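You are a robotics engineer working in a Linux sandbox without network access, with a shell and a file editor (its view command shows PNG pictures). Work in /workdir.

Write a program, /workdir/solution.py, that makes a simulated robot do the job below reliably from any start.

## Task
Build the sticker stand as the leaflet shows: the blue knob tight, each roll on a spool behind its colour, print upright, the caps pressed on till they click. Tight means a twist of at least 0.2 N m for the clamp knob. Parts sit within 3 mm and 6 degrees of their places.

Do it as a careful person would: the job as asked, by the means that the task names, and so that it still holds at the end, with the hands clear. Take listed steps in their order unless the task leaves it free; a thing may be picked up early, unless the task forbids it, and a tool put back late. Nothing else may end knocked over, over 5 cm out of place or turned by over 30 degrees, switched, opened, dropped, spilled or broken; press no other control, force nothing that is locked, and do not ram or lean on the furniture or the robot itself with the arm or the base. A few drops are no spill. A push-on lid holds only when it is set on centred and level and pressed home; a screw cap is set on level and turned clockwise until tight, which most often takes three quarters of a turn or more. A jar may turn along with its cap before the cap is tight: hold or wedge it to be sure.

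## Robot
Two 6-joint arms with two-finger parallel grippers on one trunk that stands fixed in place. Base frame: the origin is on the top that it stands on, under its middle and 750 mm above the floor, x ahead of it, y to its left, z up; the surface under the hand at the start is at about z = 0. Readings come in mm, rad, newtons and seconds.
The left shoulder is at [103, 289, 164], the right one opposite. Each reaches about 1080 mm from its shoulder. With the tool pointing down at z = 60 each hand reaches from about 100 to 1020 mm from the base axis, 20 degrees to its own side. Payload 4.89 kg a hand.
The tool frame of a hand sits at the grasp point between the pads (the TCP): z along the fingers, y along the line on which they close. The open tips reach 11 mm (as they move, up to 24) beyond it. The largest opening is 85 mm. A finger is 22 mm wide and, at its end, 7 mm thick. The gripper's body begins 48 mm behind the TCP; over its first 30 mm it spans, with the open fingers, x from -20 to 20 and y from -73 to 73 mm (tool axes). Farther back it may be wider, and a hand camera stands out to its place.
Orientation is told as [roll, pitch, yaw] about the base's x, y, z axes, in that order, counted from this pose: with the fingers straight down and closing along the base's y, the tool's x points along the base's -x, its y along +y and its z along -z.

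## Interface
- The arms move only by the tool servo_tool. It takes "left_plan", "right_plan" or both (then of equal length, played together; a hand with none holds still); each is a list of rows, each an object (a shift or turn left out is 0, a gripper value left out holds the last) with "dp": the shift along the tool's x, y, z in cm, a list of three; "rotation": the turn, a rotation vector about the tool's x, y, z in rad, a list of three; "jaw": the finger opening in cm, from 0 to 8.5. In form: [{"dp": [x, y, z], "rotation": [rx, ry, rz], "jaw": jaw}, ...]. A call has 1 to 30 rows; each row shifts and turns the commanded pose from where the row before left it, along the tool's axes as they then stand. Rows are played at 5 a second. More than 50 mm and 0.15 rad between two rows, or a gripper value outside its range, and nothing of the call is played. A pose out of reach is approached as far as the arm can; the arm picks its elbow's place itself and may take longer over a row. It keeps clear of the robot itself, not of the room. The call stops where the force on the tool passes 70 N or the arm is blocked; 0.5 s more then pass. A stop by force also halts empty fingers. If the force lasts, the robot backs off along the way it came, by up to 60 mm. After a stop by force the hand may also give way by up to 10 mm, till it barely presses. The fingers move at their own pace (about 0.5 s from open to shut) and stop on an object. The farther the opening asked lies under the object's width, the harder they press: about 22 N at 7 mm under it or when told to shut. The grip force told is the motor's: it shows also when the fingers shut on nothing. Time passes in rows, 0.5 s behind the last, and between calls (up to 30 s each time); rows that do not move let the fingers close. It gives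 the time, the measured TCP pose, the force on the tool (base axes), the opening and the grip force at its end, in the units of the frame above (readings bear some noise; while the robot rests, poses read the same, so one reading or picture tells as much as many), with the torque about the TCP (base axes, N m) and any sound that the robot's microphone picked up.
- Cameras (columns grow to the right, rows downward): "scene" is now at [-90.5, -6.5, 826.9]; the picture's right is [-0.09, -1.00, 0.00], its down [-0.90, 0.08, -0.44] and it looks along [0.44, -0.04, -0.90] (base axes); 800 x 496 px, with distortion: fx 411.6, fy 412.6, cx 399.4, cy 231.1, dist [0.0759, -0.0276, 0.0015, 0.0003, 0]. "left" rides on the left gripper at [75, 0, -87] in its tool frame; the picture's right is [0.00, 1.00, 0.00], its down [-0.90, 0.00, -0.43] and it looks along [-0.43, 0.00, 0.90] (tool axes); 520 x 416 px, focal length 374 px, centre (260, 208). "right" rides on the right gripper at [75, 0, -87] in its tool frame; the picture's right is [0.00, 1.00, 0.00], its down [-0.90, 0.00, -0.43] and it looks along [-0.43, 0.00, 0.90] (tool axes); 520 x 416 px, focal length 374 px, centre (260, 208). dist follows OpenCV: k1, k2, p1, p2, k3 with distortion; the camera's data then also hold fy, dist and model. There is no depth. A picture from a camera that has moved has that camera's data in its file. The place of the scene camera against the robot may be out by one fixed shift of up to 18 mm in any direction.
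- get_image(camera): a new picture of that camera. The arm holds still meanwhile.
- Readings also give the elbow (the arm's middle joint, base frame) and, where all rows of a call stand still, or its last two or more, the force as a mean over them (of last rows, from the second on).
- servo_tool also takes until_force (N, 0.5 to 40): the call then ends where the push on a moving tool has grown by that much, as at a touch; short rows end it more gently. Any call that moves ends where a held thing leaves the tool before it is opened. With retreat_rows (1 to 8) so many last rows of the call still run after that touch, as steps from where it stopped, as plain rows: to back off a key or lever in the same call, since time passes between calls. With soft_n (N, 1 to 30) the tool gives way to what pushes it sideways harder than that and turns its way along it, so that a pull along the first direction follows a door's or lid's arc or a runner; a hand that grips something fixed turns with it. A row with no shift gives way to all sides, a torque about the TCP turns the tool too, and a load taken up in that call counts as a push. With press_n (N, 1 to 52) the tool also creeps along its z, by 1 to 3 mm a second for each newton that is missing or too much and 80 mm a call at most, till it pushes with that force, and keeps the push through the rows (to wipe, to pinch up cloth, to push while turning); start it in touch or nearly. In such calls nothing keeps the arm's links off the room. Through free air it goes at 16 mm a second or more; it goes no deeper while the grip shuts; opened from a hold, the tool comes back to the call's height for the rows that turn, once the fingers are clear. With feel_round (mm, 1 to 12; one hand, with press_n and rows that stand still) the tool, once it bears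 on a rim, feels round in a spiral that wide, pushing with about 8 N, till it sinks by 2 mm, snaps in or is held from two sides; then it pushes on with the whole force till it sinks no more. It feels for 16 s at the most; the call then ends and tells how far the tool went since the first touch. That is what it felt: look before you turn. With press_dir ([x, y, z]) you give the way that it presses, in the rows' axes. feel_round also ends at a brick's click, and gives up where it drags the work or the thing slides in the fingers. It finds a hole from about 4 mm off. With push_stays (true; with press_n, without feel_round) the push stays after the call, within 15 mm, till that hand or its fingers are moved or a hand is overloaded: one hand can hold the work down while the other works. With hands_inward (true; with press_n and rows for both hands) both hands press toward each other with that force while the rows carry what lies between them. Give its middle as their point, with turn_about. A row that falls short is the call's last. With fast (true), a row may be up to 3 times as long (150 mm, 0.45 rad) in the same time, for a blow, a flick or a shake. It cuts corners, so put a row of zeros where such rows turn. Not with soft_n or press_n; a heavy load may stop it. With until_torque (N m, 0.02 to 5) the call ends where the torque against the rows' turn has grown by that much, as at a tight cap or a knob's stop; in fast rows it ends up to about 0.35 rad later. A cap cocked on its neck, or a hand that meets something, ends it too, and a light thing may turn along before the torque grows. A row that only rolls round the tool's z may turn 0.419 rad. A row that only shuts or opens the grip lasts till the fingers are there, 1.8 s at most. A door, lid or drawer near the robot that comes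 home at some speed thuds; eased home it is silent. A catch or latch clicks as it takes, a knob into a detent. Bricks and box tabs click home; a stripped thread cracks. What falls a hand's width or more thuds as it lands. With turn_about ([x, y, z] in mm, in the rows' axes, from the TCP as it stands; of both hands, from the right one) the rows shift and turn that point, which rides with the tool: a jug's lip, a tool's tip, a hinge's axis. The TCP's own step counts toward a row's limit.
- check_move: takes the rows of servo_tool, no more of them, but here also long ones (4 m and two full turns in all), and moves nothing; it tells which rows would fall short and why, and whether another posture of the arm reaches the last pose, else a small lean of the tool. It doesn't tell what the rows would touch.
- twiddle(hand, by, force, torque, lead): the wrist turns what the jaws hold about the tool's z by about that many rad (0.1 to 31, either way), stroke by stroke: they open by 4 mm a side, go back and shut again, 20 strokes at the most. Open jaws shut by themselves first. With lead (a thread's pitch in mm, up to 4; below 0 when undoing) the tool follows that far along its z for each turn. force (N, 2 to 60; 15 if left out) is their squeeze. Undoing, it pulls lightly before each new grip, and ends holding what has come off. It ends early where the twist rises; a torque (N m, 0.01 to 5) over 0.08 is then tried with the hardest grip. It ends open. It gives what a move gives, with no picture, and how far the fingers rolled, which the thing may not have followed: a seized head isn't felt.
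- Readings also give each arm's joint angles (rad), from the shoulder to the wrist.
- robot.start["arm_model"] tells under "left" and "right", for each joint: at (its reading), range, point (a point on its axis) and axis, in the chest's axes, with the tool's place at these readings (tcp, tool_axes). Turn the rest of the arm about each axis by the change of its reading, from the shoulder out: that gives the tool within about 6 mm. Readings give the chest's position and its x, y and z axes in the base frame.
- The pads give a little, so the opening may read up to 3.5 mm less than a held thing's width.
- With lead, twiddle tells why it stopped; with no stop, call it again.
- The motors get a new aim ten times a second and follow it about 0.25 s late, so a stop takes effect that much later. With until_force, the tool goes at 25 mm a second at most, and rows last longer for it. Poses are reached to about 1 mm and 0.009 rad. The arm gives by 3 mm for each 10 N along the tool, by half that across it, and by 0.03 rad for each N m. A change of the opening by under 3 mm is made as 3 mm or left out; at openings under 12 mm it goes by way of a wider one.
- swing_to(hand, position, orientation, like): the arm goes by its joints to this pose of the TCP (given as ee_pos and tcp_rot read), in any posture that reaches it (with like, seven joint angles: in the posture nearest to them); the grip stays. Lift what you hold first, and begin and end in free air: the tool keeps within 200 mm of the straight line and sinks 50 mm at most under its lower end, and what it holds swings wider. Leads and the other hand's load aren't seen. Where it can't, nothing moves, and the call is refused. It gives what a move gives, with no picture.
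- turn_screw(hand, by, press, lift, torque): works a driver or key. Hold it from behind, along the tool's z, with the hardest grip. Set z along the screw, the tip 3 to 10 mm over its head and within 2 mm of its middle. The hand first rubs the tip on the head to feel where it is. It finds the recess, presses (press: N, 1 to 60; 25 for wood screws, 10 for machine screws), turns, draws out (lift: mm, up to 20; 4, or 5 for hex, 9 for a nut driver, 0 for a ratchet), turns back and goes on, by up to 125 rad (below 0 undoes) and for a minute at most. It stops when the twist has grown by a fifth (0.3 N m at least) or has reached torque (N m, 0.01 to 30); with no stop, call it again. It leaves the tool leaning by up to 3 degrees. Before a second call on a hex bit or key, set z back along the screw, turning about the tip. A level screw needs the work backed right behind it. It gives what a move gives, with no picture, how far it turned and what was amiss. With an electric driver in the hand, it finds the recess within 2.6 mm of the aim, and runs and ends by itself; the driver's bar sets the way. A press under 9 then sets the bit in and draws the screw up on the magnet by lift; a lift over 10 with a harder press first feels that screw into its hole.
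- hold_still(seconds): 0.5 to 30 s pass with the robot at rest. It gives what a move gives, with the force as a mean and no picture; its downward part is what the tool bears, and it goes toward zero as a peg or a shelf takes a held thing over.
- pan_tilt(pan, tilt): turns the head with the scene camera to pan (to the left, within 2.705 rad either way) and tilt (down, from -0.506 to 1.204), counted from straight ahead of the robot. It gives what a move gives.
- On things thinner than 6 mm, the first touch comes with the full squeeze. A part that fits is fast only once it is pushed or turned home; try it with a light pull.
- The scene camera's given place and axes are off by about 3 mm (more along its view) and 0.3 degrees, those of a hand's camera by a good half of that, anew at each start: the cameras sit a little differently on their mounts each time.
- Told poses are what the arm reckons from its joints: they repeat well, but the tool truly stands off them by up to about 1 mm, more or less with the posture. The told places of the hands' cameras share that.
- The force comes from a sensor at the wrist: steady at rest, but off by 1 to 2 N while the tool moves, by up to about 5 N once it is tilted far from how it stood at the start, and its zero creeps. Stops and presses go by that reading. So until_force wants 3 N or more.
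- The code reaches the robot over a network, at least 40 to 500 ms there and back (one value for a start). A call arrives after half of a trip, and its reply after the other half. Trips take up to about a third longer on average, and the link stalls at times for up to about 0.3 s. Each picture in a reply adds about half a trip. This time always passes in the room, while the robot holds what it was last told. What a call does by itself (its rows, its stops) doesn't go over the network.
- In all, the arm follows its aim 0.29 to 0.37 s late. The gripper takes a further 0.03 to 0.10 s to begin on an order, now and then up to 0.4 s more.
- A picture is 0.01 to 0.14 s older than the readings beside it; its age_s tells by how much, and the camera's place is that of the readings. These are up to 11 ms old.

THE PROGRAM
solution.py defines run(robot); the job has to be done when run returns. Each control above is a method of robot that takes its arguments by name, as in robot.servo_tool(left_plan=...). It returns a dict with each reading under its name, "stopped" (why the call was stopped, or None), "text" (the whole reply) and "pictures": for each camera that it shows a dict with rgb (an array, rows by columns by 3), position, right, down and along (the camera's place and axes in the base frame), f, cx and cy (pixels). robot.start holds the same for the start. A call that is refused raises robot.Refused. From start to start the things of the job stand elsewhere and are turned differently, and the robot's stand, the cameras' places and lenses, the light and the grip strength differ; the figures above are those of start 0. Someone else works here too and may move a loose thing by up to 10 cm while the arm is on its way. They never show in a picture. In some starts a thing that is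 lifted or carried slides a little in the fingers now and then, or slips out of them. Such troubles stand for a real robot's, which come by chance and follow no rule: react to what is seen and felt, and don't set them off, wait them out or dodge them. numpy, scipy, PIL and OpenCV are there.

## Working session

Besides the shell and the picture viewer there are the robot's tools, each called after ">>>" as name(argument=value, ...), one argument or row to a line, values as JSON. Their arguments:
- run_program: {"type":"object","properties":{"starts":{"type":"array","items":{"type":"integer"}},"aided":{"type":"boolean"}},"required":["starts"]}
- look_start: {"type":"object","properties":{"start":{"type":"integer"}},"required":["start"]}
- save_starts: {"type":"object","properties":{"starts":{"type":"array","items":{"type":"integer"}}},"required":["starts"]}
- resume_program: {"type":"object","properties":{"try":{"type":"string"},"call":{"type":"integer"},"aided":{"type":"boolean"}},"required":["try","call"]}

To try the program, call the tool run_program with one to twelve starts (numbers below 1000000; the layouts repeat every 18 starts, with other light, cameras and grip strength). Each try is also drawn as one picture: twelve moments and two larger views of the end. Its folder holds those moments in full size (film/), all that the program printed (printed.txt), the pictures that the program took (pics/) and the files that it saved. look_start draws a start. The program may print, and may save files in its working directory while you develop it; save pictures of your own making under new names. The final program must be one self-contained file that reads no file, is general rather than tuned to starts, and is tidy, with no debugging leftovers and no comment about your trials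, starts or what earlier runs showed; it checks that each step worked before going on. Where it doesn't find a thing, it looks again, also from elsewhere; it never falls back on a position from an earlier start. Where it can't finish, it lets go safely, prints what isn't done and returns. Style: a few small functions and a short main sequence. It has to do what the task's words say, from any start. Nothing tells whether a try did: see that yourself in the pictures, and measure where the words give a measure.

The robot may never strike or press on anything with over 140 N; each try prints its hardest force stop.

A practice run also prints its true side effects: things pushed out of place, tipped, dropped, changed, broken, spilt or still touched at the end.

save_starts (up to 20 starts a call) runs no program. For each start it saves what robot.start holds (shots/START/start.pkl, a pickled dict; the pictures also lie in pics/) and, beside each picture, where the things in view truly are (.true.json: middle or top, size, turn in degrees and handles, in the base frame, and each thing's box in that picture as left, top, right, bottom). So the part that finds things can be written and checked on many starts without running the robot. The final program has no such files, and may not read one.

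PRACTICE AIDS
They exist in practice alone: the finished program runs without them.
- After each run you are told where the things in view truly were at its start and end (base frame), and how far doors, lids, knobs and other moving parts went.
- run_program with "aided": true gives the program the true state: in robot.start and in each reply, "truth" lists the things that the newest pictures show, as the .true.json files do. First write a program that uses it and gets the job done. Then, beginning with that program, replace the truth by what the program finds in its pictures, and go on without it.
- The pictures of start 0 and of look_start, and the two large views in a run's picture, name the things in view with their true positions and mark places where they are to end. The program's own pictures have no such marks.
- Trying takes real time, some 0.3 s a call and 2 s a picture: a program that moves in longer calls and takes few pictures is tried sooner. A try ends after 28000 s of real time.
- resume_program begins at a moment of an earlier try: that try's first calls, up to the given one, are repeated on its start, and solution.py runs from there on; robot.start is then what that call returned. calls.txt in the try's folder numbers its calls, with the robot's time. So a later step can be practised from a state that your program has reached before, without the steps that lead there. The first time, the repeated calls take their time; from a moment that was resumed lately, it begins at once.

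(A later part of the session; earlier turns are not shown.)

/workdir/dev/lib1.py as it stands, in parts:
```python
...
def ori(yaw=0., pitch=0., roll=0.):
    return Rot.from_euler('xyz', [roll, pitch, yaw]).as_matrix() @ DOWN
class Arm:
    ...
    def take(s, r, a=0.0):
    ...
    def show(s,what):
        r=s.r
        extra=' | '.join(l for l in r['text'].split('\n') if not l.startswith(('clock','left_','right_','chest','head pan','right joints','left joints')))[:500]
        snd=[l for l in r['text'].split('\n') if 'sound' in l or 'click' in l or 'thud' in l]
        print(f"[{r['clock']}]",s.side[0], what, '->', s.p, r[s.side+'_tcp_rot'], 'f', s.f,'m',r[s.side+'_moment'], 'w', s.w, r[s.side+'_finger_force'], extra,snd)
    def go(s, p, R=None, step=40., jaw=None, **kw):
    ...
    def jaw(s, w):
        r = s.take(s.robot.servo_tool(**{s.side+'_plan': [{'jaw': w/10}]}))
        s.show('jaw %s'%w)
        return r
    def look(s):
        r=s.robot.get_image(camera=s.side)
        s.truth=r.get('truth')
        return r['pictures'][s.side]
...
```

```bash
cd /workdir; cat > dev/aided1.py <<'E'
H=np.pi/2
LOG=[]
def rec(A,tag):
    pic=A.look()
    LOG.append(dict(tag=tag,side=A.side,pic=pic,truth=A.truth,p=A.p.copy(),R=A.R.copy(),w=A.w))
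    return A.truth
KNOWN={}
def things(truth,name): return [t for t in truth if name in t['name']]
def ok(A,p,R):
    rv=Rot.from_matrix(A.cR.T@R).as_rotvec()
    rows=[{'dp':(A.cR.T@(np.array([p[0],p[1],140.])-A.cp)/10).tolist(),'rotation':rv.tolist()},{'dp':[0,0,(140-p[2])/10]}]
    return 'every row' in A.robot.check_move(**{A.side+'_plan':rows})['text']
def park(A):
    s=1 if A.side=='left' else -1
    if A.cp[2]<140: A.go([*A.cp[:2],150])
    A.go([370,s*170,350],ori()); A.go([270,s*115,670],ori())
def unpark(A):
    s=1 if A.side=='left' else -1
    A.go([370,s*170,350],ori())
SPEC={'bar':(22,26,46),'knob':(32,27,54),'spool':(24,42,50),'sticker roll':(56,34,82),'cap':(22,27,44)}
def nearest(truth,name,xy):
    c=things(truth,name)
    return min(c,key=lambda t:np.hypot(t['centre'][0]-xy[0],t['centre'][1]-xy[1])) if c else None
def whole(A): return robot_.get_image(camera='scene')['truth']+A.truth
def pick(A,name,kind,t):
    width,gz,op=SPEC[kind]
    for attempt in range(4):
        c=np.array(t['centre'],float); z0=t['foot_top_z'][0]
        if kind=='bar': z0=c[2]-26
        p=np.array([c[0],c[1],z0+gz])
        s=1 if A.side=='right' else -1
        if kind=='bar':
            y=np.radians(t['yaw'])%np.pi; yaws=[y]
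        else: yaws=[s*y for y in (1.57,2.2,0.8,0,2.8,-0.8)]
        if kind=='sticker roll':
            o=[np.array(q['centre'][:2])-c[:2] for q in KNOWN['all'] if 'sticker roll' in q['name'] and q['name']!=t['name']]
            yaws.sort(key=lambda y:-min(np.linalg.norm(d-k*50*np.array([-np.sin(y),np.cos(y)])) for d in o for k in(-1,1)))
        A.jaw(op)
        yaw=next((y for y in yaws if ok(A,p,ori(y))),None)
        if yaw is None: print('EVENT unreachable',name,c); return None
        A.go([*A.cp[:2],max(A.cp[2],140)]); A.go([*p[:2],140],ori(yaw)); A.go(p+[0,0,65])
        tr=rec(A,'above '+kind); n=nearest(tr,name,c)
        if n is None or np.linalg.norm(np.array(n['centre'])-c)>3:
            print('EVENT moved',name,c,n); A.go([*p[:2],280]); t=nearest(rec(A,'refind '+kind),name,c)
            if t is None: return None
            continue
        A.go(p,step=10,until_force=6); A.jaw(0)
        n=nearest(rec(A,'gripped '+kind),name,c)
        if abs(A.w-width)>3:
            print('EVENT missed',name,c,n); A.jaw(op); A.go([*p[:2],280]); t=nearest(rec(A,'refind '+kind),name,c)
            if t is None: return None
            continue
        return yaw,A.cR.T@(np.array(n['centre'])-A.p)
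def fit(A,name,kind,t,xy,top,seat,yaw_to=0.):
    width,gz,op=SPEC[kind]
    for attempt in range(3):
        g=pick(A,name,kind,t)
        if g is None: return False
        zc=(75 if kind=='bar' else 104)+gz-(26 if kind=='bar' else 0)
        r=A.go([*A.cp[:2],zc],step=25)
        if not r['stopped']: r=A.go([*xy,zc],ori(yaw_to),step=30)
        if not r['stopped']: r=A.go([*xy,top+6+gz],step=15)
        tr=rec(A,'held '+kind); n=nearest(tr,name,A.p)
        if r['stopped'] or abs(A.w-width)>3:
            print('EVENT dropped',name,'at',A.p,n)
            A.jaw(op); A.go([*A.cp[:2],280]); t=nearest(rec(A,'refind '+kind),name,A.p); print('EVENT lies',t)
            if t is None or t['tilt']>10: return False
            continue
        off=A.cR.T@(np.array(n['centre'])-A.p)
        if np.linalg.norm(off-g[1])>1.8 or n['tilt']>1: print('EVENT slid',name,np.round(off-g[1],1),n['tilt'])
        d=np.array(xy)-np.array(n['centre'][:2])
        if np.linalg.norm(d)<1.5: d*=0
        A.go(A.cp+[*d,0]); dz=n['foot_top_z'][0]-seat
        A.go(A.cp-[0,0,dz+3],step=4,until_force=6)
        if kind=='cap':
            A.take(A.robot.servo_tool(**{A.side+'_plan':[{}]*10},press_n=45),1); A.show('press')
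            if 'snap' not in A.r['text']: print('EVENT no snap')
        n=nearest(rec(A,'seated '+kind),name,A.p); print('SEAT',name,n['centre'],n['foot_top_z'],n['tilt'])
        if kind=='knob':
            for i in range(5):
                r=A.take(A.robot.twiddle(hand=A.side,by=30,force=20,torque=0.35,lead=1.0),1); A.show('twiddle')
                if 'torque asked' in r['text']: break
        A.jaw(op); A.go([*A.cp[:2],150]); rec(A,'after '+kind)
        return True
    return False
def survey(A):
    out=[]
    for p,y in (([200,-40,300],0),([280,100,300],H),([280,-150,300],-H)):
        A.go(p,ori(y),jaw=85); out+=rec(A,'survey')
    u={(t['name'],tuple(t['centre'])):t for t in out}
    KNOWN['all']=list(u.values()); A.go([280,-40,250],ori()); return KNOWN['all']
def calib(A,b):
    for y,d in ((0,-10),(1.3,0),(-1.3,0)):
        A.go([b[0]-22+d,b[1],130],ori(y)); rec(A,'calib')
    A.go([*A.cp[:2],150],ori())
def run(robot):
    L, R = Arm(robot,'left'), Arm(robot,'right')
    try:
        park(L); unpark(R)
        T=survey(R); b=things(T,'base')[0]['centre']; calib(R,b)
        base=lambda A: things(A.truth,'base')[0]['centre']
        fit(R,'guide bar','bar',things(T,'guide bar')[0],[b[0]-54.6,b[1]-.3],42,20,H)
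        fit(R,'knob','knob',things(T,'knob')[0],[b[0]-54.6,b[1]-.3],42,38)
        for t,v in zip(sorted(things(T,'spool'),key=lambda t:t['centre'][1]),(-100,0,100)):
            fit(R,'spool','spool',t,[b[0]+35,b[1]+v],83,23)
        park(R); unpark(L)
        T=survey(L); calib(L,b)
        for c,v in (('red',100),('yellow',0),('green',-100)):
            fit(L,c,'sticker roll',things(T,c)[0],[b[0]+35,b[1]+v],83,27)
        for t,v in zip(sorted([t for t in things(T,'cap')],key=lambda t:-t['centre'][1]),(100,0,-100)):
            fit(L,'cap','cap',t,[b[0]+35,b[1]+v],83,71)
        survey(L)
    finally:
        pickle.dump(LOG,open('log.pkl','wb'))
E
cat dev/lib1.py dev/aided1.py > solution.py
```

```text
(no output)
```

>>> run_program(
  starts=[1,2,4,5,12,14],
  aided=true,
)

```text
start 1: the program ran to its end; ended at 514 s after 267 calls; force stops 0; side effects: none; picture: runs/010_start1/film.png
truly, at the start (base frame, mm): roll spool middle [360.0, 200.0, 32.0], turned -90.0 degrees; red sticker roll middle [365.0, -370.0, 28.0], turned -90.0 degrees; roll spool middle [235.0, 205.0, 32.0], turned -90.0 degrees; yellow sticker roll middle [285.0, -275.0, 28.0], turned -90.0 degrees; roll spool middle [300.0, 310.0, 32.0], turned -90.0 degrees; green sticker roll middle [380.0, -275.0, 28.0], turned -90.0 degrees; guide bar middle [188.0, -40.0, 34.0], turned -90.0 degrees; spindle cap middle [200.0, -275.0, 19.0], turned -90.0 degrees; spindle cap middle [205.0, -350.0, 19.0], turned -90.0 degrees; spindle cap middle [280.0, -365.0, 19.0], turned -90.0 degrees; clamp knob middle [200.0, 295.0, 17.0], turned -90.0 degrees; leaflet middle [545.0, -40.0, 133.0], turned -90.0 degrees; sticker stand base middle [320.0, -40.0, 45.0], turned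 -90.0 degrees; sticker kit board middle [295.0, -40.0, 19.0], turned -90.0 degrees
truly, at the end (base frame, mm): roll spool middle [355.0, -140.0, 47.0], turned -180.0 degrees; red sticker roll middle [356.0, 61.0, 47.0], turned 7.0 degrees; roll spool middle [356.0, -40.0, 47.0], turned 180.0 degrees; yellow sticker roll middle [355.0, -40.0, 47.0], turned -90.0 degrees; roll spool middle [356.0, 60.0, 47.0], turned -179.0 degrees; green sticker roll middle [355.0, -140.0, 47.0], turned -136.0 degrees; guide bar middle [188.0, -40.0, 34.0], turned -90.0 degrees; spindle cap middle [355.0, 60.0, 81.0], turned -1.0 degrees; spindle cap middle [355.0, -40.0, 81.0], turned 0.0 degrees; spindle cap middle [355.0, -140.0, 81.0], turned -1.0 degrees; clamp knob middle [265.0, -40.0, 41.0], turned -178.0 degrees; sticker stand base middle [320.0, -40.0, 45.0], turned -90.0 degrees; sticker kit board middle [295.0, -40.0, 19.0], turned -90.0 degrees; leaflet middle [548.0, -33.0, 133.0], turned -94.0 degrees
40.8 143.4]  -> [354.7 -40.9 130.9] [0.002, 0.002, -0.004] f [ 0.2 -0.6 -0.3] m [0.09, 0.02, -0.01] w 44.4 0.0  []
[479.4] l go [ 280. -365.  140.]  -> [ 280.6 -364.8  131.6] [-0.002, 0.009, -1.567] f [ 0.2 -0.7 -0.2] m [0.11, 0.02, -0.01] w 44.4 0.1  []
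[480.2] l go [ 280. -365.  100.]  -> [ 281.1 -365.4   94.5] [-0.003, 0.007, -1.564] f [ 0.1 -0.4  0.1] m [0.07, -0.02, -0.01] w 44.4 0.0  []
[483.6] l go [ 280. -365.   35.] {'until_force': 6} -> [ 281.  -365.4   32.1] [-0.002, 0.005, -1.564] f [ 0.4 -0.6  0.8] m [0.11, 0.06, 0.0] w 44.4 0.1  []
[485.3] l jaw 0 -> [ 280.5 -365.5   34.9] [-0.002, 0.0, -1.566] f [ 0.  -2.5  5.9] m [0.15, 0.05, -0.01] w 21.2 35.0  []
[486.9] l go [ 281.  -365.4  131. ]  -> [ 281.  -364.5  130.6] [-0.002, 0.002, -1.566] f [ 0.5 -0.9 -0.3] m [0.14, 0.07, -0.02] w 21.2 34.6  []
[490.0] l go [ 355. -140.  131.]  -> [ 355.9 -139.6  131. ] [0.0, 0.002, -0.004] f [ 0.5 -0.7 -0.2] m [0.1, 0.07, -0.02] w 21.2 34.6  []
[491.1] l go [ 355. -140.  116.]  -> [ 355.  -140.1  116.2] [0.0, 0.002, -0.007] f [ 0.2 -0.5  0.3] m [0.09, 0.03, 0.01] w 21.2 34.1  []
[492.1] l go [ 355.  -140.   116.1]  -> [ 355.2 -140.1  115.3] [0.0, 0.002, -0.007] f [ 0.5 -0.5  0.3] m [0.1, 0.06, 0.01] w 21.2 34.2  []
[494.1] l go [ 355.1 -140.1   94.8] {'until_force': 6} -> [ 355.5 -140.8   98.8] [0.0, 0.002, -0.007] f [ 0.4 -0.8  0.9] m [0.09, 0.04, 0.0] w 21.2 35.0 stopped in row 6 (left hand): the force on the tool changed by as much as was asked; the commanded pose now lies on the row's line, as far along as the tool got []
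[496.8] l press -> [ 355.3 -141.    97.5] [-0.003, -0.002, -0.005] f [-7.3  6.3 45.4] m [0.37, 0.23, 0.04] w 21.2 34.5 heard: snap []
SEAT cap [355.0, -140.0, 81.0] [71.0, 92.0] 0
[498.9] l jaw 44 -> [ 355.3 -140.9   97.5] [-0.003, 0.0, -0.005] f [ 0.1 -0.7  0.4] m [0.12, 0.0, 0.0] w 44.4 0.0  []
[500.0] l go [ 355.3 -141.   150. ]  -> [ 355.5 -140.4  130.2] [-0.003, 0.0, -0.005] f [ 0.4 -1.1 -0.2] m [0.15, 0.05, 0.01] w 44.4 0.0  []
[502.2] l go [200 -40 300]  -> [199.9 -39.9 287.6] [0.0, -0.005, 0.003] f [ 0.4 -0.6 -0.1] m [0.13, 0.02, 0.0] w 85.3 0.1  []
[505.4] l go [280 100 300]  -> [280.4 100.  291.8] [0.0, 0.002, 1.569] f [ 0.3 -0.6 -0.3] m [0.1, 0.0, -0.01] w 85.3 0.1  []
[510.9] l go [ 280 -150  300]  -> [ 280.1 -150.4  293.8] [-0.005, 0.0, -1.572] f [ 0.3 -0.4 -0.2] m [0.04, 0.03, -0.02] w 85.3 0.0  []
[514.1] l go [280 -40 250]  -> [279.7 -39.3 245.4] [-0.002, -0.002, 0.004] f [ 0.2 -1.   0. ] m [0.16, 0.01, 0.0] w 85.3 0.1  []

start 2: the program ran to its end; ended at 564 s after 250 calls; force stops 0; side effects: none; picture: runs/010_start2/film.png
truly, at the start (base frame, mm): roll spool middle [360.0, 200.0, 32.0], turned -90.0 degrees; red sticker roll middle [365.0, -370.0, 28.0], turned -90.0 degrees; roll spool middle [235.0, 205.0, 32.0], turned -90.0 degrees; yellow sticker roll middle [303.0, -259.0, 28.0], turned -2.0 degrees; roll spool middle [300.0, 310.0, 32.0], turned -90.0 degrees; green sticker roll middle [397.0, -275.0, 28.0], turned 134.0 degrees; guide bar middle [188.0, -40.0, 34.0], turned -90.0 degrees; spindle cap middle [200.0, -275.0, 19.0], turned -90.0 degrees; spindle cap middle [205.0, -350.0, 19.0], turned -90.0 degrees; spindle cap middle [280.0, -365.0, 19.0], turned -90.0 degrees; clamp knob middle [200.0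, 295.0, 17.0], turned -90.0 degrees; leaflet middle [545.0, -40.0, 133.0], turned -90.0 degrees; sticker stand base middle [320.0, -40.0, 45.0], turned -90.0 degrees; sticker kit board middle [295.0, -40.0, 19.0], turned -90.0 degrees
truly, at the end (base frame, mm): roll spool middle [355.0, -140.0, 47.0], turned 175.0 degrees; red sticker roll middle [356.0, 60.0, 47.0], turned 0.0 degrees; roll spool middle [356.0, -40.0, 47.0], turned 175.0 degrees; yellow sticker roll middle [355.0, -40.0, 47.0], turned -1.0 degrees; roll spool middle [355.0, 60.0, 47.0], turned -179.0 degrees; green sticker roll middle [355.0, -141.0, 47.0], turned -65.0 degrees; guide bar middle [188.0, -40.0, 34.0], turned -90.0 degrees; spindle cap middle [355.0, 60.0, 81.0], turned 0.0 degrees; spindle cap middle [355.0, -40.0, 81.0], turned 0.0 degrees; spindle cap middle [246.0, -224.0, 21.0], turned -85.0 degrees; clamp knob middle [265.0, -40.0, 41.0], turned -177.0 degrees; sticker stand base middle [320.0, -40.0, 45.0], turned -90.0 degrees; sticker kit board middle [295.0, -40.0, 19.0], turned -90.0 degrees; leaflet middle [548.0, -32.0, 133.0], turned -94.0 degrees
0.0  []
[533.7] l go [354.8 -40.5 143.5]  -> [355.4 -40.3 131.7] [-0.002, -0.007, 0.002] f [-0.4  0.5 -1.1] m [-0.08, -0.06, -0.02] w 44.5 0.0  []
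[537.1] l go [ 280. -365.  140.]  -> [ 279.2 -364.2  131.6] [-0.002, 0.0, -1.573] f [ 0.2  0.8 -1.1] m [-0.12, 0.05, -0.02] w 44.5 0.1  []
[538.3] l go [ 280. -365.  100.]  -> [ 279.1 -364.6   95.4] [-0.004, 0.0, -1.571] f [-0.3  0.7 -0.1] m [-0.1, -0.03, 0.01] w 44.5 0.1  []
[542.2] l go [ 280. -365.   35.] {'until_force': 6} -> [ 279.5 -365.1   31.5] [-0.004, 0.002, -1.571] f [ 0.1  0.3 -0.2] m [-0.06, 0.01, 0.0] w 44.5 0.0  []
[544.2] l jaw 0 -> [ 278.9 -366.1   35.9] [-0.002, -0.002, -1.571] f [-2.5  1.2  8.6] m [-0.07, -0.01, -0.02] w 21.3 31.8  []
[546.6] l go [ 279.5 -365.1  131. ]  -> [ 279.9 -365.2  131.3] [-0.004, 0.002, -1.571] f [ 0.5  0.4 -0.5] m [-0.07, 0.08, -0.02] w 21.3 32.0  []
[549.2] l go [ 355. -140.  131.]  -> [ 336.1 -197.4  130.4] [-0.009, 0.002, -0.407] f [ 0.  -0.2 -0.5] m [0.02, -0.01, 0.0] w 0.0 18.0 stopped in row 10 (left hand): the held thing left the tool; the commanded pose is now the measured one []
EVENT dropped cap at [ 336.1 -197.4  130.4] {'name': 'spindle cap', 'centre': [245.0, -223.0, 21.0], 'size': [40.0, 38.0, 21.0], 'yaw': -82.0, 'tilt': 117, 'foot_top_z': [-6.0, 49.0]}
[551.2] l jaw 44 -> [ 336.3 -197.4  130.7] [-0.007, 0.002, -0.407] f [ 0.1  0.1 -0.6] m [-0.02, 0.01, 0.0] w 43.9 0.0  []
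[552.9] l go [ 336.1 -197.4  280. ]  -> [ 336.4 -197.4  280.5] [-0.007, 0.002, -0.407] f [ 0.3  0.4 -1. ] m [-0.06, 0.06, -0.02] w 43.9 0.0  []
EVENT lies {'name': 'spindle cap', 'centre': [246.0, -224.0, 21.0], 'size': [40.0, 38.0, 21.0], 'yaw': -85.0, 'tilt': 116, 'foot_top_z': [-6.0, 48.0]}
[555.6] l go [200 -40 300]  -> [200.3 -39.9 299.8] [0.0, -0.002, 0.0] f [-0.4  0.5 -0.7] m [-0.06, -0.06, 0.0] w 85.3 0.0  []
[559.4] l go [280 100 300]  -> [279.5 100.  299.9] [0.005, 0.003, 1.574] f [ 0.  -0.2 -0.7] m [0.0, -0.01, 0.01] w 85.3 0.1  []
[562.0] l go [ 280 -150  300]  -> [280.2  40.1 299.6] [0.005, 0.001, 2.328] f [ 0.2  0.8 -0.1] m [-0.12, 0.05, -0.01] w 85.3 0.1 left hand out of reach, approached as far as the arm can: row 6 (row 6: joint 6 at its end (1 is at the shoulder); short by 5.0 mm and 0.07 rad) []
[563.5] l go [280 -40 250]  -> [281.1  41.1 299.7] [0.005, 0.001, 2.327] f [ 0.7  0.4 -0.1] m [-0.06, 0.1, -0.01] w 85.3 0.1 left hand out of reach, approached as far as the arm can: row 1 (row 1: joint 6 at its end (1 is at the shoulder); short by 3.0 mm and 0.122 rad) []

start 4: the program ran to its end; ended at 471 s after 228 calls; force stops 0; side effects: none; picture: runs/010_start4/film.png
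truly, at the start (base frame, mm): roll spool middle [360.0, 150.0, 32.0], turned -90.0 degrees; red sticker roll middle [351.0, -408.0, 28.0], turned 2.0 degrees; roll spool middle [235.0, 155.0, 32.0], turned -90.0 degrees; yellow sticker roll middle [285.0, -325.0, 28.0], turned -90.0 degrees; roll spool middle [300.0, 260.0, 32.0], turned -90.0 degrees; green sticker roll middle [380.0, -325.0, 28.0], turned -90.0 degrees; guide bar middle [110.0, -62.0, 26.0], turned -92.0 degrees; spindle cap middle [200.0, -325.0, 19.0], turned -90.0 degrees; clamp knob middle [200.0, 245.0, 17.0], turned -90.0 degrees; leaflet middle [545.0, -90.0, 133.0], turned -90.0 degrees
truly, at the end (base frame, mm): roll spool middle [355.0, -190.0, 47.0], turned -180.0 degrees; red sticker roll middle [356.0, 10.0, 47.0], turned 90.0 degrees; roll spool middle [355.0, -90.0, 47.0], turned -180.0 degrees; yellow sticker roll middle [354.0, -90.0, 47.0], turned -90.0 degrees; roll spool middle [355.0, 10.0, 47.0], turned 179.0 degrees; green sticker roll middle [355.0, -191.0, 47.0], turned -136.0 degrees; guide bar middle [265.0, -90.0, 46.0], turned -90.0 degrees; spindle cap middle [355.0, 10.0, 81.0], turned 0.0 degrees; spindle cap middle [205.0, -400.0, 19.0], turned -90.0 degrees; spindle cap middle [280.0, -415.0, 19.0], turned -90.0 degrees; clamp knob middle [265.0, -90.0, 41.0], turned 149.0 degrees; sticker stand base middle [320.0, -90.0, 45.0], turned -90.0 degrees; sticker kit board middle [295.0, -90.0, 19.0], turned -90.0 degrees; leaflet middle [545.0, -90.0, 133.0], turned -90.0 degrees
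.  -190.8  150. ]  -> [ 354.7 -190.7  149.7] [-0.002, 0.002, 0.003] f [-0.3  0.5 -0.1] m [-0.05, -0.04, -0.02] w 44.1 0.0  []
[437.0] l go [ 200. -325.  140.]  -> [ 200.  -324.6  139.3] [0.005, 0.007, -1.575] f [-0.3  0.7  0.3] m [-0.09, -0.03, -0.02] w 44.1 0.0  []
[437.9] l go [ 200. -325.  100.]  -> [ 200.  -325.2   99.7] [0.003, 0.007, -1.573] f [-0.3  0.   0.1] m [0.02, -0.03, -0.01] w 44.1 0.1  []
[441.4] l go [ 200. -325.   35.] {'until_force': 6} -> [ 199.9 -324.5   34.6] [0.003, 0.005, -1.572] f [-0.3  0.2  0.1] m [0.0, -0.04, 0.0] w 44.1 0.1  []
[442.7] l jaw 0 -> [ 199.6 -324.6   36.1] [0.003, 0.005, -1.572] f [-0.9  1.1  3.5] m [-0.07, 0.06, -0.03] w 21.3 19.7  []
[444.3] l go [ 199.9 -324.5  131. ]  -> [ 199.7 -324.5  131.3] [0.003, 0.005, -1.572] f [ 0.1  0.  -0.1] m [0.01, 0.02, -0.02] w 21.3 20.5  []
[447.6] l go [355.  10. 131.]  -> [354.6  10.1 129.9] [-0.003, 0.005, 0.002] f [-0.8  0.1  0.1] m [0.0, -0.11, 0.0] w 21.3 19.7  []
[448.6] l go [355.  10. 116.]  -> [355.3   9.6 115.5] [-0.005, 0.005, 0.002] f [-0.2  0.2  0.4] m [0.0, -0.02, 0.0] w 21.3 20.2  []
[449.6] l go [355.1   9.9 115.8]  -> [355.2   9.6 115.7] [-0.005, 0.005, 0.002] f [-0.3  0.3  0.3] m [-0.02, -0.03, -0.01] w 21.3 19.2  []
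[451.5] l go [355.1   9.8  96.8] {'until_force': 6} -> [354.7   9.6  99.7] [-0.003, 0.005, 0.002] f [-0.6  0.3  1.3] m [0.01, -0.02, 0.0] w 21.3 20.1 stopped in row 5 (left hand): the force on the tool changed by as much as was asked; the commanded pose now lies on the row's line, as far along as the tool got []
[454.2] l press -> [354.6   9.8  97.9] [-0.002, 0.002, 0.002] f [-9.7  8.4 44.8] m [0.23, 0.23, 0.04] w 21.3 19.9 heard: snap []
SEAT cap [355.0, 10.0, 81.0] [71.0, 92.0] 0
[456.3] l jaw 44 -> [354.6   9.8  98. ] [-0.003, 0.002, 0.002] f [-0.2  0.4  0.1] m [-0.03, -0.04, 0.0] w 44.4 0.2  []
[457.5] l go [354.6   9.8 150. ]  -> [354.5  10.  132. ] [-0.003, 0.002, 0.002] f [-0.3  0.3  0. ] m [-0.03, -0.05, -0.02] w 44.4 0.1  []
[459.5] l go [200 -40 300]  -> [200.  -39.4 288.2] [-0.002, 0.0, 0.002] f [-0.3  0.5  0. ] m [-0.06, -0.04, -0.02] w 85.0 0.1  []
[462.8] l go [280 100 300]  -> [280.4 100.  291.9] [0.004, 0.002, 1.567] f [-0.1  0.3  0. ] m [-0.03, -0.04, 0.0] w 85.0 0.1  []
[468.2] l go [ 280 -150  300]  -> [ 280.8 -150.7  294. ] [0.002, 0.005, -1.567] f [-0.4  0.2  0.2] m [-0.01, -0.03, 0.0] w 85.0 0.0  []
[471.4] l go [280 -40 250]  -> [280.6 -40.2 246.6] [-0.007, 0.0, -0.002] f [-0.2 -0.2  0.4] m [0.03, -0.03, -0.01] w 85.0 0.1  []

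start 5: the program ran to its end; ended at 496 s after 255 calls; force stops 1, the hardest at 183 N; side effects: none; picture: runs/010_start5/film.png
truly, at the start (base frame, mm): roll spool middle [360.0, 200.0, 32.0], turned -90.0 degrees; red sticker roll middle [365.0, -370.0, 28.0], turned -90.0 degrees; roll spool middle [235.0, 205.0, 32.0], turned -90.0 degrees; yellow sticker roll middle [285.0, -275.0, 28.0], turned -90.0 degrees; roll spool middle [300.0, 310.0, 32.0], turned -90.0 degrees; green sticker roll middle [380.0, -275.0, 28.0], turned -90.0 degrees; guide bar middle [133.0, 26.0, 32.0], turned 105.0 degrees; spindle cap middle [200.0, -275.0, 19.0], turned -90.0 degrees; spindle cap middle [205.0, -350.0, 19.0], turned -90.0 degrees; spindle cap middle [280.0, -365.0, 19.0], turned -90.0 degrees; clamp knob middle [215.0, 304.0, 17.0], turned -96.0 degrees; leaflet middle [549.0, -21.0, 133.0], turned -91.0 degrees; sticker stand base middle [320.0, -40.0, 45.0], turned -90.0 degrees; sticker kit board middle [295.0, -40.0, 19.0], turned -90.0 degrees
truly, at the end (base frame, mm): roll spool middle [355.0, -140.0, 47.0], turned 180.0 degrees; red sticker roll middle [356.0, 59.0, 47.0], turned 1.0 degrees; roll spool middle [355.0, -40.0, 47.0], turned -180.0 degrees; yellow sticker roll middle [356.0, -40.0, 47.0], turned -90.0 degrees; roll spool middle [355.0, 60.0, 47.0], turned 180.0 degrees; green sticker roll middle [356.0, -141.0, 47.0], turned -136.0 degrees; guide bar middle [133.0, 26.0, 32.0], turned 105.0 degrees; spindle cap middle [355.0, 60.0, 81.0], turned 0.0 degrees; spindle cap middle [355.0, -40.0, 81.0], turned 0.0 degrees; spindle cap middle [355.0, -140.0, 81.0], turned 0.0 degrees; clamp knob middle [265.0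, -41.0, 41.0], turned 166.0 degrees; sticker stand base middle [320.0, -40.0, 45.0], turned -90.0 degrees; sticker kit board middle [295.0, -40.0, 19.0], turned -90.0 degrees; leaflet middle [546.0, -75.0, 133.0], turned -94.0 degrees
31.4] [0.0, -0.004, -1.571] f [ 0.2  0.1 -0.5] m [-0.02, 0.0, 0.0] w 21.1 33.4 stops so far: 1, the hardest at 183 N []
[477.1] l go [ 355. -140.  131.]  -> [ 355.3 -140.2  131.2] [0.002, 0.002, 0.002] f [-0.4 -0.3 -0.2] m [0.03, -0.09, 0.0] w 21.1 33.8 stops so far: 1, the hardest at 183 N []
[478.2] l go [ 355. -140.  116.]  -> [ 355.4 -140.7  116.5] [0.002, 0.002, 0.0] f [-0.5  0.3  0.6] m [-0.05, -0.1, 0.02] w 21.1 34.0 stops so far: 1, the hardest at 183 N []
[479.4] l go [ 355.1 -140.2  116.2]  -> [ 355.4 -140.8  116.7] [0.002, 0.002, 0.0] f [-0.6  0.1  0.5] m [-0.02, -0.11, 0.03] w 21.1 34.0 stops so far: 1, the hardest at 183 N []
[481.4] l go [ 355.2 -140.4   94.4] {'until_force': 6} -> [ 355.2 -140.3   98.2] [0.002, 0.002, 0.0] f [-0.1  0.6  0.5] m [-0.06, 0.02, 0.01] w 21.1 33.6 stops so far: 1, the hardest at 183 N | stopped in row 6 (left hand): the force on the tool changed by as much as was asked; the commanded pose now lies on the row's line, as far along as the tool got []
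[484.2] l press -> [ 355.1 -140.4   96.8] [0.002, 0.0, 0.0] f [-8.5 11.7 45.4] m [0.23, 0.2, 0.01] w 21.1 33.9 heard: snap | stops so far: 1, the hardest at 183 N []
SEAT cap [355.0, -140.0, 81.0] [71.0, 92.0] 0
[486.3] l jaw 44 -> [ 355.1 -140.3   96.8] [0.002, 0.002, 0.0] f [-0.3 -0.1  0. ] m [0.01, -0.06, 0.01] w 44.4 0.0 stops so far: 1, the hardest at 183 N []
[487.4] l go [ 355.1 -140.4  150. ]  -> [ 354.7 -139.8  130.1] [0.002, 0.002, 0.0] f [ 0.3  0.  -0.1] m [0.0, 0.02, 0.01] w 44.4 0.1 stops so far: 1, the hardest at 183 N []
[489.7] l go [200 -40 300]  -> [200.4 -39.7 287.4] [0.0, 0.0, 0.0] f [-0.1 -0.3 -0.6] m [0.06, -0.06, -0.01] w 84.8 0.0 stops so far: 1, the hardest at 183 N []
[493.0] l go [280 100 300]  -> [279.8 100.4 292.1] [0.004, 0.0, 1.576] f [-0.1 -0.7  0. ] m [0.11, -0.05, 0.0] w 84.8 0.0 stops so far: 1, the hardest at 183 N []
[495.1] l go [ 280 -150  300]  -> [280.6  39.6 292.9] [0.002, -0.002, 2.328] f [0.4 0.4 0. ] m [-0.05, 0.04, 0.0] w 84.8 0.1 left hand out of reach, approached as far as the arm can: row 6 (row 6: joint 6 at its end (1 is at the shoulder); short by 5.0 mm and 0.07 rad) | stops so far: 1, the hardest at 183 N []
[496.2] l go [280 -40 250]  -> [281.6  40.9 292.9] [0.003, -0.002, 2.326] f [-0.2  0.1 -0.1] m [-0.01, -0.04, 0.01] w 84.8 0.0 left hand out of reach, approached as far as the arm can: row 1 (row 1: joint 6 at its end (1 is at the shoulder); short by 3.0 mm and 0.122 rad) | stops so far: 1, the hardest at 183 N []

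start 12: the program ran to its end; ended at 487 s after 278 calls; force stops 0; side effects: none; picture: runs/010_start12/film.png
truly, at the start (base frame, mm): roll spool middle [360.0, 150.0, 32.0], turned -90.0 degrees; red sticker roll middle [365.0, -420.0, 28.0], turned -90.0 degrees; roll spool middle [235.0, 155.0, 32.0], turned -90.0 degrees; yellow sticker roll middle [285.0, -325.0, 28.0], turned -90.0 degrees; roll spool middle [300.0, 260.0, 32.0], turned -90.0 degrees; green sticker roll middle [380.0, -325.0, 28.0], turned -90.0 degrees; guide bar middle [188.0, -90.0, 34.0], turned -90.0 degrees; spindle cap middle [200.0, -325.0, 19.0], turned -90.0 degrees; spindle cap middle [205.0, -400.0, 19.0], turned -90.0 degrees; spindle cap middle [280.0, -415.0, 19.0], turned -90.0 degrees; clamp knob middle [200.0, 245.0, 17.0], turned -90.0 degrees; leaflet middle [545.0, -90.0, 133.0], turned -90.0 degrees; sticker stand base middle [320.0, -90.0, 45.0], turned -90.0 degrees; sticker kit board middle [295.0, -90.0, 19.0], turned -90.0 degrees
truly, at the end (base frame, mm): roll spool middle [355.0, -191.0, 47.0], turned -180.0 degrees; red sticker roll middle [365.0, -420.0, 28.0], turned -90.0 degrees; roll spool middle [356.0, -90.0, 47.0], turned -180.0 degrees; yellow sticker roll middle [356.0, -90.0, 47.0], turned -97.0 degrees; roll spool middle [355.0, 10.0, 47.0], turned 174.0 degrees; green sticker roll middle [355.0, -191.0, 47.0], turned -135.0 degrees; guide bar middle [188.0, -90.0, 34.0], turned -90.0 degrees; spindle cap middle [355.0, 10.0, 81.0], turned 0.0 degrees; spindle cap middle [355.0, -90.0, 81.0], turned 36.0 degrees; spindle cap middle [355.0, -190.0, 81.0], turned 0.0 degrees; clamp knob middle [265.0, -90.0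, 41.0], turned -179.0 degrees; sticker stand base middle [320.0, -90.0, 45.0], turned -90.0 degrees; sticker kit board middle [295.0, -90.0, 19.0], turned -90.0 degrees; leaflet middle [545.0, -90.0, 133.0], turned -90.0 degrees
5.  100.]  -> [ 279.8 -415.    95.3] [0.002, -0.002, -1.573] f [-0.2 -0.6  0.9] m [0.08, -0.02, 0.02] w 44.4 0.0  []
[463.1] l go [ 280. -415.   35.] {'until_force': 6} -> [ 279.7 -414.9   31. ] [0.002, 0.0, -1.573] f [0.5 1.  0.7] m [-0.13, 0.06, 0.04] w 44.4 0.1  []
[464.4] l jaw 0 -> [ 279.3 -415.6   36.1] [0.0, -0.005, -1.572] f [-2.2  2.1  8.9] m [0.03, 0.14, 0.01] w 21.1 30.1  []
[465.9] l go [ 279.7 -414.9  131. ]  -> [ 279.5 -414.6  131. ] [0.002, 0.0, -1.573] f [ 0.5  0.3 -0.1] m [-0.04, 0.05, -0.01] w 21.1 30.1  []
[469.0] l go [ 355. -190.  131.]  -> [ 354.7 -189.8  130.7] [0.002, 0.0, 0.0] f [0.2 0.7 0.4] m [-0.07, 0.0, 0.04] w 21.1 29.2  []
[469.8] l go [ 355. -190.  116.]  -> [ 354.6 -190.1  116.5] [0.004, 0.002, -0.002] f [-0.4  1.  -0.2] m [-0.14, -0.08, 0.04] w 21.1 29.9  []
[470.8] l go [ 356.9 -190.   116.2]  -> [ 356.9 -190.3  116.1] [0.004, 0.002, -0.002] f [-0.7  0.8  0.3] m [-0.12, -0.11, 0.02] w 21.1 29.8  []
[472.6] l go [ 356.9 -190.1   96.1] {'until_force': 6} -> [ 356.8 -190.5  100. ] [0.004, 0.0, -0.002] f [-0.4  1.1  1.6] m [-0.08, -0.05, 0.02] w 21.1 30.5 stopped in row 5 (left hand): the force on the tool changed by as much as was asked; the commanded pose now lies on the row's line, as far along as the tool got []
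[475.2] l press -> [ 356.5 -190.1   97.4] [0.0, 0.0, -0.002] f [-6.4 11.6 44.1] m [0.14, 0.29, 0.04] w 21.1 30.2 heard: snap []
SEAT cap [355.0, -190.0, 81.0] [71.0, 92.0] 0
[477.2] l jaw 44 -> [ 356.6 -190.1   97.4] [0.002, 0.002, -0.002] f [0.3 0.5 0.5] m [-0.06, 0.06, 0.02] w 44.4 0.0  []
[478.3] l go [ 356.5 -190.1  150. ]  -> [ 356.5 -190.   129.8] [0.0, 0.0, -0.002] f [ 0.4  0.5 -0.1] m [-0.07, 0.03, -0.01] w 44.4 0.1  []
[480.6] l go [200 -40 300]  -> [200.3 -40.6 287.4] [0.0, 0.0, -0.002] f [0.  0.2 0. ] m [-0.01, -0.01, 0.02] w 85.1 0.1  []
[483.7] l go [280 100 300]  -> [280.   99.7 292.1] [0.007, 0.003, 1.576] f [ 0.5  0.6 -0.6] m [-0.09, 0.07, 0.01] w 85.1 0.1  []
[485.7] l go [ 280 -150  300]  -> [280.8  39.9 291.8] [0.007, -0.002, 2.328] f [ 0.5  0.9 -0.5] m [-0.12, 0.06, 0.0] w 85.1 0.1 left hand out of reach, approached as far as the arm can: row 6 (row 6: joint 6 at its end (1 is at the shoulder); short by 6.0 mm and 0.07 rad) []
[486.6] l go [280 -40 250]  -> [280.8  40.8 291.8] [0.008, 0.0, 2.326] f [ 0.2  0.6 -0.5] m [-0.06, 0.01, 0.01] w 85.1 0.0 left hand out of reach, approached as far as the arm can: row 1 (row 1: joint 6 at its end (1 is at the shoulder); short by 3.0 mm and 0.122 rad) []

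start 14: the program ran to its end; ended at 371 s after 253 calls; force stops 0; side effects: none; picture: runs/010_start14/film.png
truly, at the start (base frame, mm): roll spool middle [360.0, 250.0, 32.0], turned -90.0 degrees; red sticker roll middle [365.0, -320.0, 28.0], turned -90.0 degrees; roll spool middle [235.0, 255.0, 32.0], turned -90.0 degrees; yellow sticker roll middle [285.0, -225.0, 28.0], turned -90.0 degrees; roll spool middle [300.0, 360.0, 32.0], turned -90.0 degrees; green sticker roll middle [380.0, -225.0, 28.0], turned -90.0 degrees; guide bar middle [188.0, 10.0, 34.0], turned -90.0 degrees; spindle cap middle [200.0, -225.0, 19.0], turned -90.0 degrees; spindle cap middle [205.0, -300.0, 19.0], turned -90.0 degrees; spindle cap middle [280.0, -315.0, 19.0], turned -90.0 degrees; leaflet middle [545.0, 10.0, 133.0], turned -90.0 degrees; sticker stand base middle [320.0, 10.0, 45.0], turned -90.0 degrees; sticker kit board middle [295.0, 10.0, 19.0], turned -90.0 degrees
truly, at the end (base frame, mm): roll spool middle [355.0, -90.0, 47.0], turned 180.0 degrees; red sticker roll middle [355.0, 110.0, 47.0], turned 0.0 degrees; roll spool middle [355.0, 10.0, 47.0], turned 180.0 degrees; yellow sticker roll middle [355.0, 9.0, 47.0], turned -90.0 degrees; roll spool middle [356.0, 110.0, 47.0], turned -180.0 degrees; green sticker roll middle [355.0, -90.0, 47.0], turned -135.0 degrees; guide bar middle [188.0, 10.0, 34.0], turned -90.0 degrees; spindle cap middle [355.0, 110.0, 81.0], turned 0.0 degrees; spindle cap middle [355.0, 10.0, 81.0], turned 0.0 degrees; spindle cap middle [355.0, -90.0, 81.0], turned 0.0 degrees; clamp knob middle [187.0, 337.0, 17.0], turned -62.0 degrees; sticker stand base middle [320.0, 10.0, 45.0],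 turned -90.0 degrees; sticker kit board middle [295.0, 10.0, 19.0], turned -90.0 degrees; leaflet middle [536.0, -5.0, 133.0], turned -91.0 degrees
] l go [ 280. -315.  100.]  -> [ 281.4 -315.    95.5] [0.002, -0.005, -1.564] f [-0.3 -1.  -0.3] m [0.14, -0.05, 0.03] w 44.5 0.1  []
[341.4] l go [ 280. -315.   35.] {'until_force': 6} -> [ 281.1 -314.8   31.8] [0.002, -0.005, -1.564] f [-0.7 -1.3 -0.3] m [0.21, -0.08, 0.0] w 44.5 0.0  []
[343.1] l jaw 0 -> [ 280.8 -315.4   35.1] [0.004, -0.007, -1.566] f [-1.   1.8  6.3] m [0.06, -0.01, 0.01] w 21.1 22.4  []
[345.2] l go [ 281.1 -314.8  131. ]  -> [ 280.8 -315.1  130.9] [0.004, -0.002, -1.565] f [ 0.1 -0.4 -1.1] m [0.06, 0.01, -0.01] w 21.1 21.7  []
[348.5] l go [355. -90. 131.]  -> [354.5 -90.  130.9] [0.004, -0.002, 0.0] f [-0.4 -0.7 -0.5] m [0.09, -0.06, 0.0] w 21.1 21.5  []
[349.6] l go [355. -90. 116.]  -> [355.1 -91.1 115.8] [-0.002, 0.0, -0.002] f [-0.3  0.3 -0.3] m [-0.02, -0.04, 0.02] w 21.1 22.4  []
[351.1] l go [355.  -90.4 115.9]  -> [355.1 -91.1 115.9] [-0.002, 0.0, -0.002] f [-0.4  0.2 -0.5] m [-0.01, -0.06, 0.01] w 21.1 21.5  []
[353.3] l go [355.1 -90.6  94.9] {'until_force': 6} -> [355.1 -90.4  98.9] [-0.002, 0.0, -0.002] f [-0.2 -0.7  1. ] m [0.11, -0.04, 0.0] w 21.1 21.6 stopped in row 6 (left hand): the force on the tool changed by as much as was asked; the commanded pose now lies on the row's line, as far along as the tool got []
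[356.2] l press -> [355.2 -90.4  97.4] [-0.002, -0.002, -0.002] f [-8.4  8.6 45.1] m [0.47, 0.24, 0.05] w 21.1 21.9 heard: snap []
SEAT cap [355.0, -90.0, 81.0] [71.0, 92.0] 0
[358.9] l jaw 44 -> [355.2 -90.4  97.3] [-0.002, 0.0, -0.002] f [ 0.1 -0.6  0.2] m [0.1, 0.02, 0.01] w 44.5 0.1  []
[360.1] l go [355.2 -90.4 150. ]  -> [355.4 -90.4 131.8] [-0.004, 0.0, -0.002] f [-0.6 -0.6 -0.3] m [0.1, -0.07, 0.01] w 44.5 0.1  []
[362.6] l go [200 -40 300]  -> [199.8 -40.2 288.3] [-0.002, -0.002, 0.0] f [ 0.  -0.3 -0.5] m [0.07, 0.0, 0.0] w 85.1 0.2  []
[366.3] l go [280 100 300]  -> [279.5  99.5 292.5] [0.004, 0.0, 1.573] f [-0.8 -0.3 -0.8] m [0.05, -0.09, 0.0] w 85.1 0.0  []
[368.9] l go [ 280 -150  300]  -> [281.   39.5 292.8] [0.005, -0.003, 2.325] f [-0.1 -0.2  0. ] m [0.04, -0.03, 0.0] w 85.1 0.0 left hand out of reach, approached as far as the arm can: row 6 (row 6: joint 6 at its end (1 is at the shoulder); short by 6.0 mm and 0.07 rad) []
[370.4] l go [280 -40 250]  -> [281.8  40.5 292.9] [0.005, -0.003, 2.332] f [ 0.1 -0.4 -0.1] m [0.06, 0.01, 0.0] w 85.1 0.0 left hand out of reach, approached as far as the arm can: row 1 (row 1: joint 6 at its end (1 is at the shoulder); short by 3.0 mm and 0.122 rad) []
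```

```bash
cd /workdir; for d in runs/01[0-5]*; do echo $d; grep -h "EVENT\|Error" $d/printed.txt | cut -c1-300; done; ls runs/010*
```

```text
runs/010_start1
EVENT unreachable guide bar [188. -40.  34.]
EVENT missed knob [200. 295.  17.] {'name': 'clamp knob', 'centre': [200.0, 295.0, 17.0], 'size': [32.0, 32.0, 18.0], 'yaw': -90.0, 'tilt': 0, 'foot_top_z': [8.0, 26.0]}
EVENT missed red [ 365. -370.   28.] {'name': 'red sticker roll', 'centre': [386.0, -366.0, 41.0], 'size': [56.0, 55.0, 40.0], 'yaw': -88.0, 'tilt': 38, 'foot_top_z': [5.0, 76.0]}
runs/010_start12
EVENT unreachable guide bar [188. -90.  34.]
EVENT missed knob [200. 245.  17.] {'name': 'clamp knob', 'centre': [200.0, 245.0, 17.0], 'size': [32.0, 32.0, 18.0], 'yaw': -90.0, 'tilt': 0, 'foot_top_z': [8.0, 26.0]}
EVENT moved spool [360. 150.  32.] {'name': 'roll spool', 'centre': [385.0, 202.0, 32.0], 'size': [76.0, 72.0, 47.0], 'yaw': -91.0, 'tilt': 0, 'foot_top_z': [8.0, 55.0]}
EVENT dropped spool at [300.  260.4 144.8] {'name': 'roll spool', 'centre': [302.0, 260.0, 32.0], 'size': [76.0, 72.0, 47.0], 'yaw': -91.0, 'tilt': 0, 'foot_top_z': [8.0, 55.0]}
EVENT lies {'name': 'roll spool', 'centre': [302.0, 260.0, 32.0], 'size': [76.0, 72.0, 47.0], 'yaw': -91.0, 'tilt': 0, 'foot_top_z': [8.0, 55.0]}
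EVENT unreachable red [ 365. -420.   28.]
EVENT missed yellow [ 285. -325.   28.] {'name': 'yellow sticker roll', 'centre': [275.0, -332.0, 28.0], 'size': [56.0, 55.0, 40.0], 'yaw': -97.0, 'tilt': 0, 'foot_top_z': [8.0, 48.0]}
EVENT slid cap [1.5 0.9 1. ] 0
runs/010_start14
EVENT unreachable guide bar [188.  10.  34.]
EVENT moved knob [187. 337.  17.] None
EVENT missed spool [360. 250.  32.] {'name': 'roll spool', 'centre': [358.0, 249.0, 32.0], 'size': [76.0, 72.0, 47.0], 'yaw': -91.0, 'tilt': 0, 'foot_top_z': [8.0, 55.0]}
EVENT missed red [ 365. -320.   28.] {'name': 'red sticker roll', 'centre': [378.0, -317.0, 39.0], 'size': [56.0, 55.0, 40.0], 'yaw': -88.0, 'tilt': 29, 'foot_top_z': [5.0, 73.0]}
runs/010_start2
EVENT unreachable guide bar [188. -40.  34.]
EVENT missed knob [200. 295.  17.] {'name': 'clamp knob', 'centre': [200.0, 295.0, 17.0], 'size': [32.0, 32.0, 18.0], 'yaw': -90.0, 'tilt': 0, 'foot_top_z': [8.0, 26.0]}
EVENT dropped cap at [ 336.1 -197.4  130.4] {'name': 'spindle cap', 'centre': [245.0, -223.0, 21.0], 'size': [40.0, 38.0, 21.0], 'yaw': -82.0, 'tilt': 117, 'foot_top_z': [-6.0, 49.0]}
EVENT lies {'name': 'spindle cap', 'centre': [246.0, -224.0, 21.0], 'size': [40.0, 38.0, 21.0], 'yaw': -85.0, 'tilt': 116, 'foot_top_z': [-6.0, 48.0]}
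runs/010_start4
EVENT missed red [ 351. -408.   28.] {'name': 'red sticker roll', 'centre': [374.0, -407.0, 42.0], 'size': [56.0, 55.0, 40.0], 'yaw': 0.0, 'tilt': 46, 'foot_top_z': [7.0, 76.0]}
runs/010_start5
EVENT unreachable guide bar [133.  26.  32.]
EVENT missed red [ 365. -370.   28.] {'name': 'red sticker roll', 'centre': [385.0, -367.0, 41.0], 'size': [56.0, 55.0, 40.0], 'yaw': -86.0, 'tilt': 40, 'foot_top_z': [5.0, 77.0]}
runs/010_start1:
calls.txt
film
film.png
log.pkl
pics
printed.txt
solution.py

runs/010_start12:
calls.txt
film
film.png
log.pkl
pics
printed.txt
solution.py

runs/010_start14:
calls.txt
film
film.png
log.pkl
pics
printed.txt
solution.py

runs/010_start2:
calls.txt
film
film.png
log.pkl
pics
printed.txt
solution.py

runs/010_start4:
calls.txt
film
film.png
log.pkl
pics
printed.txt
solution.py

runs/010_start5:
calls.txt
film
film.png
log.pkl
pics
printed.txt
solution.py
```

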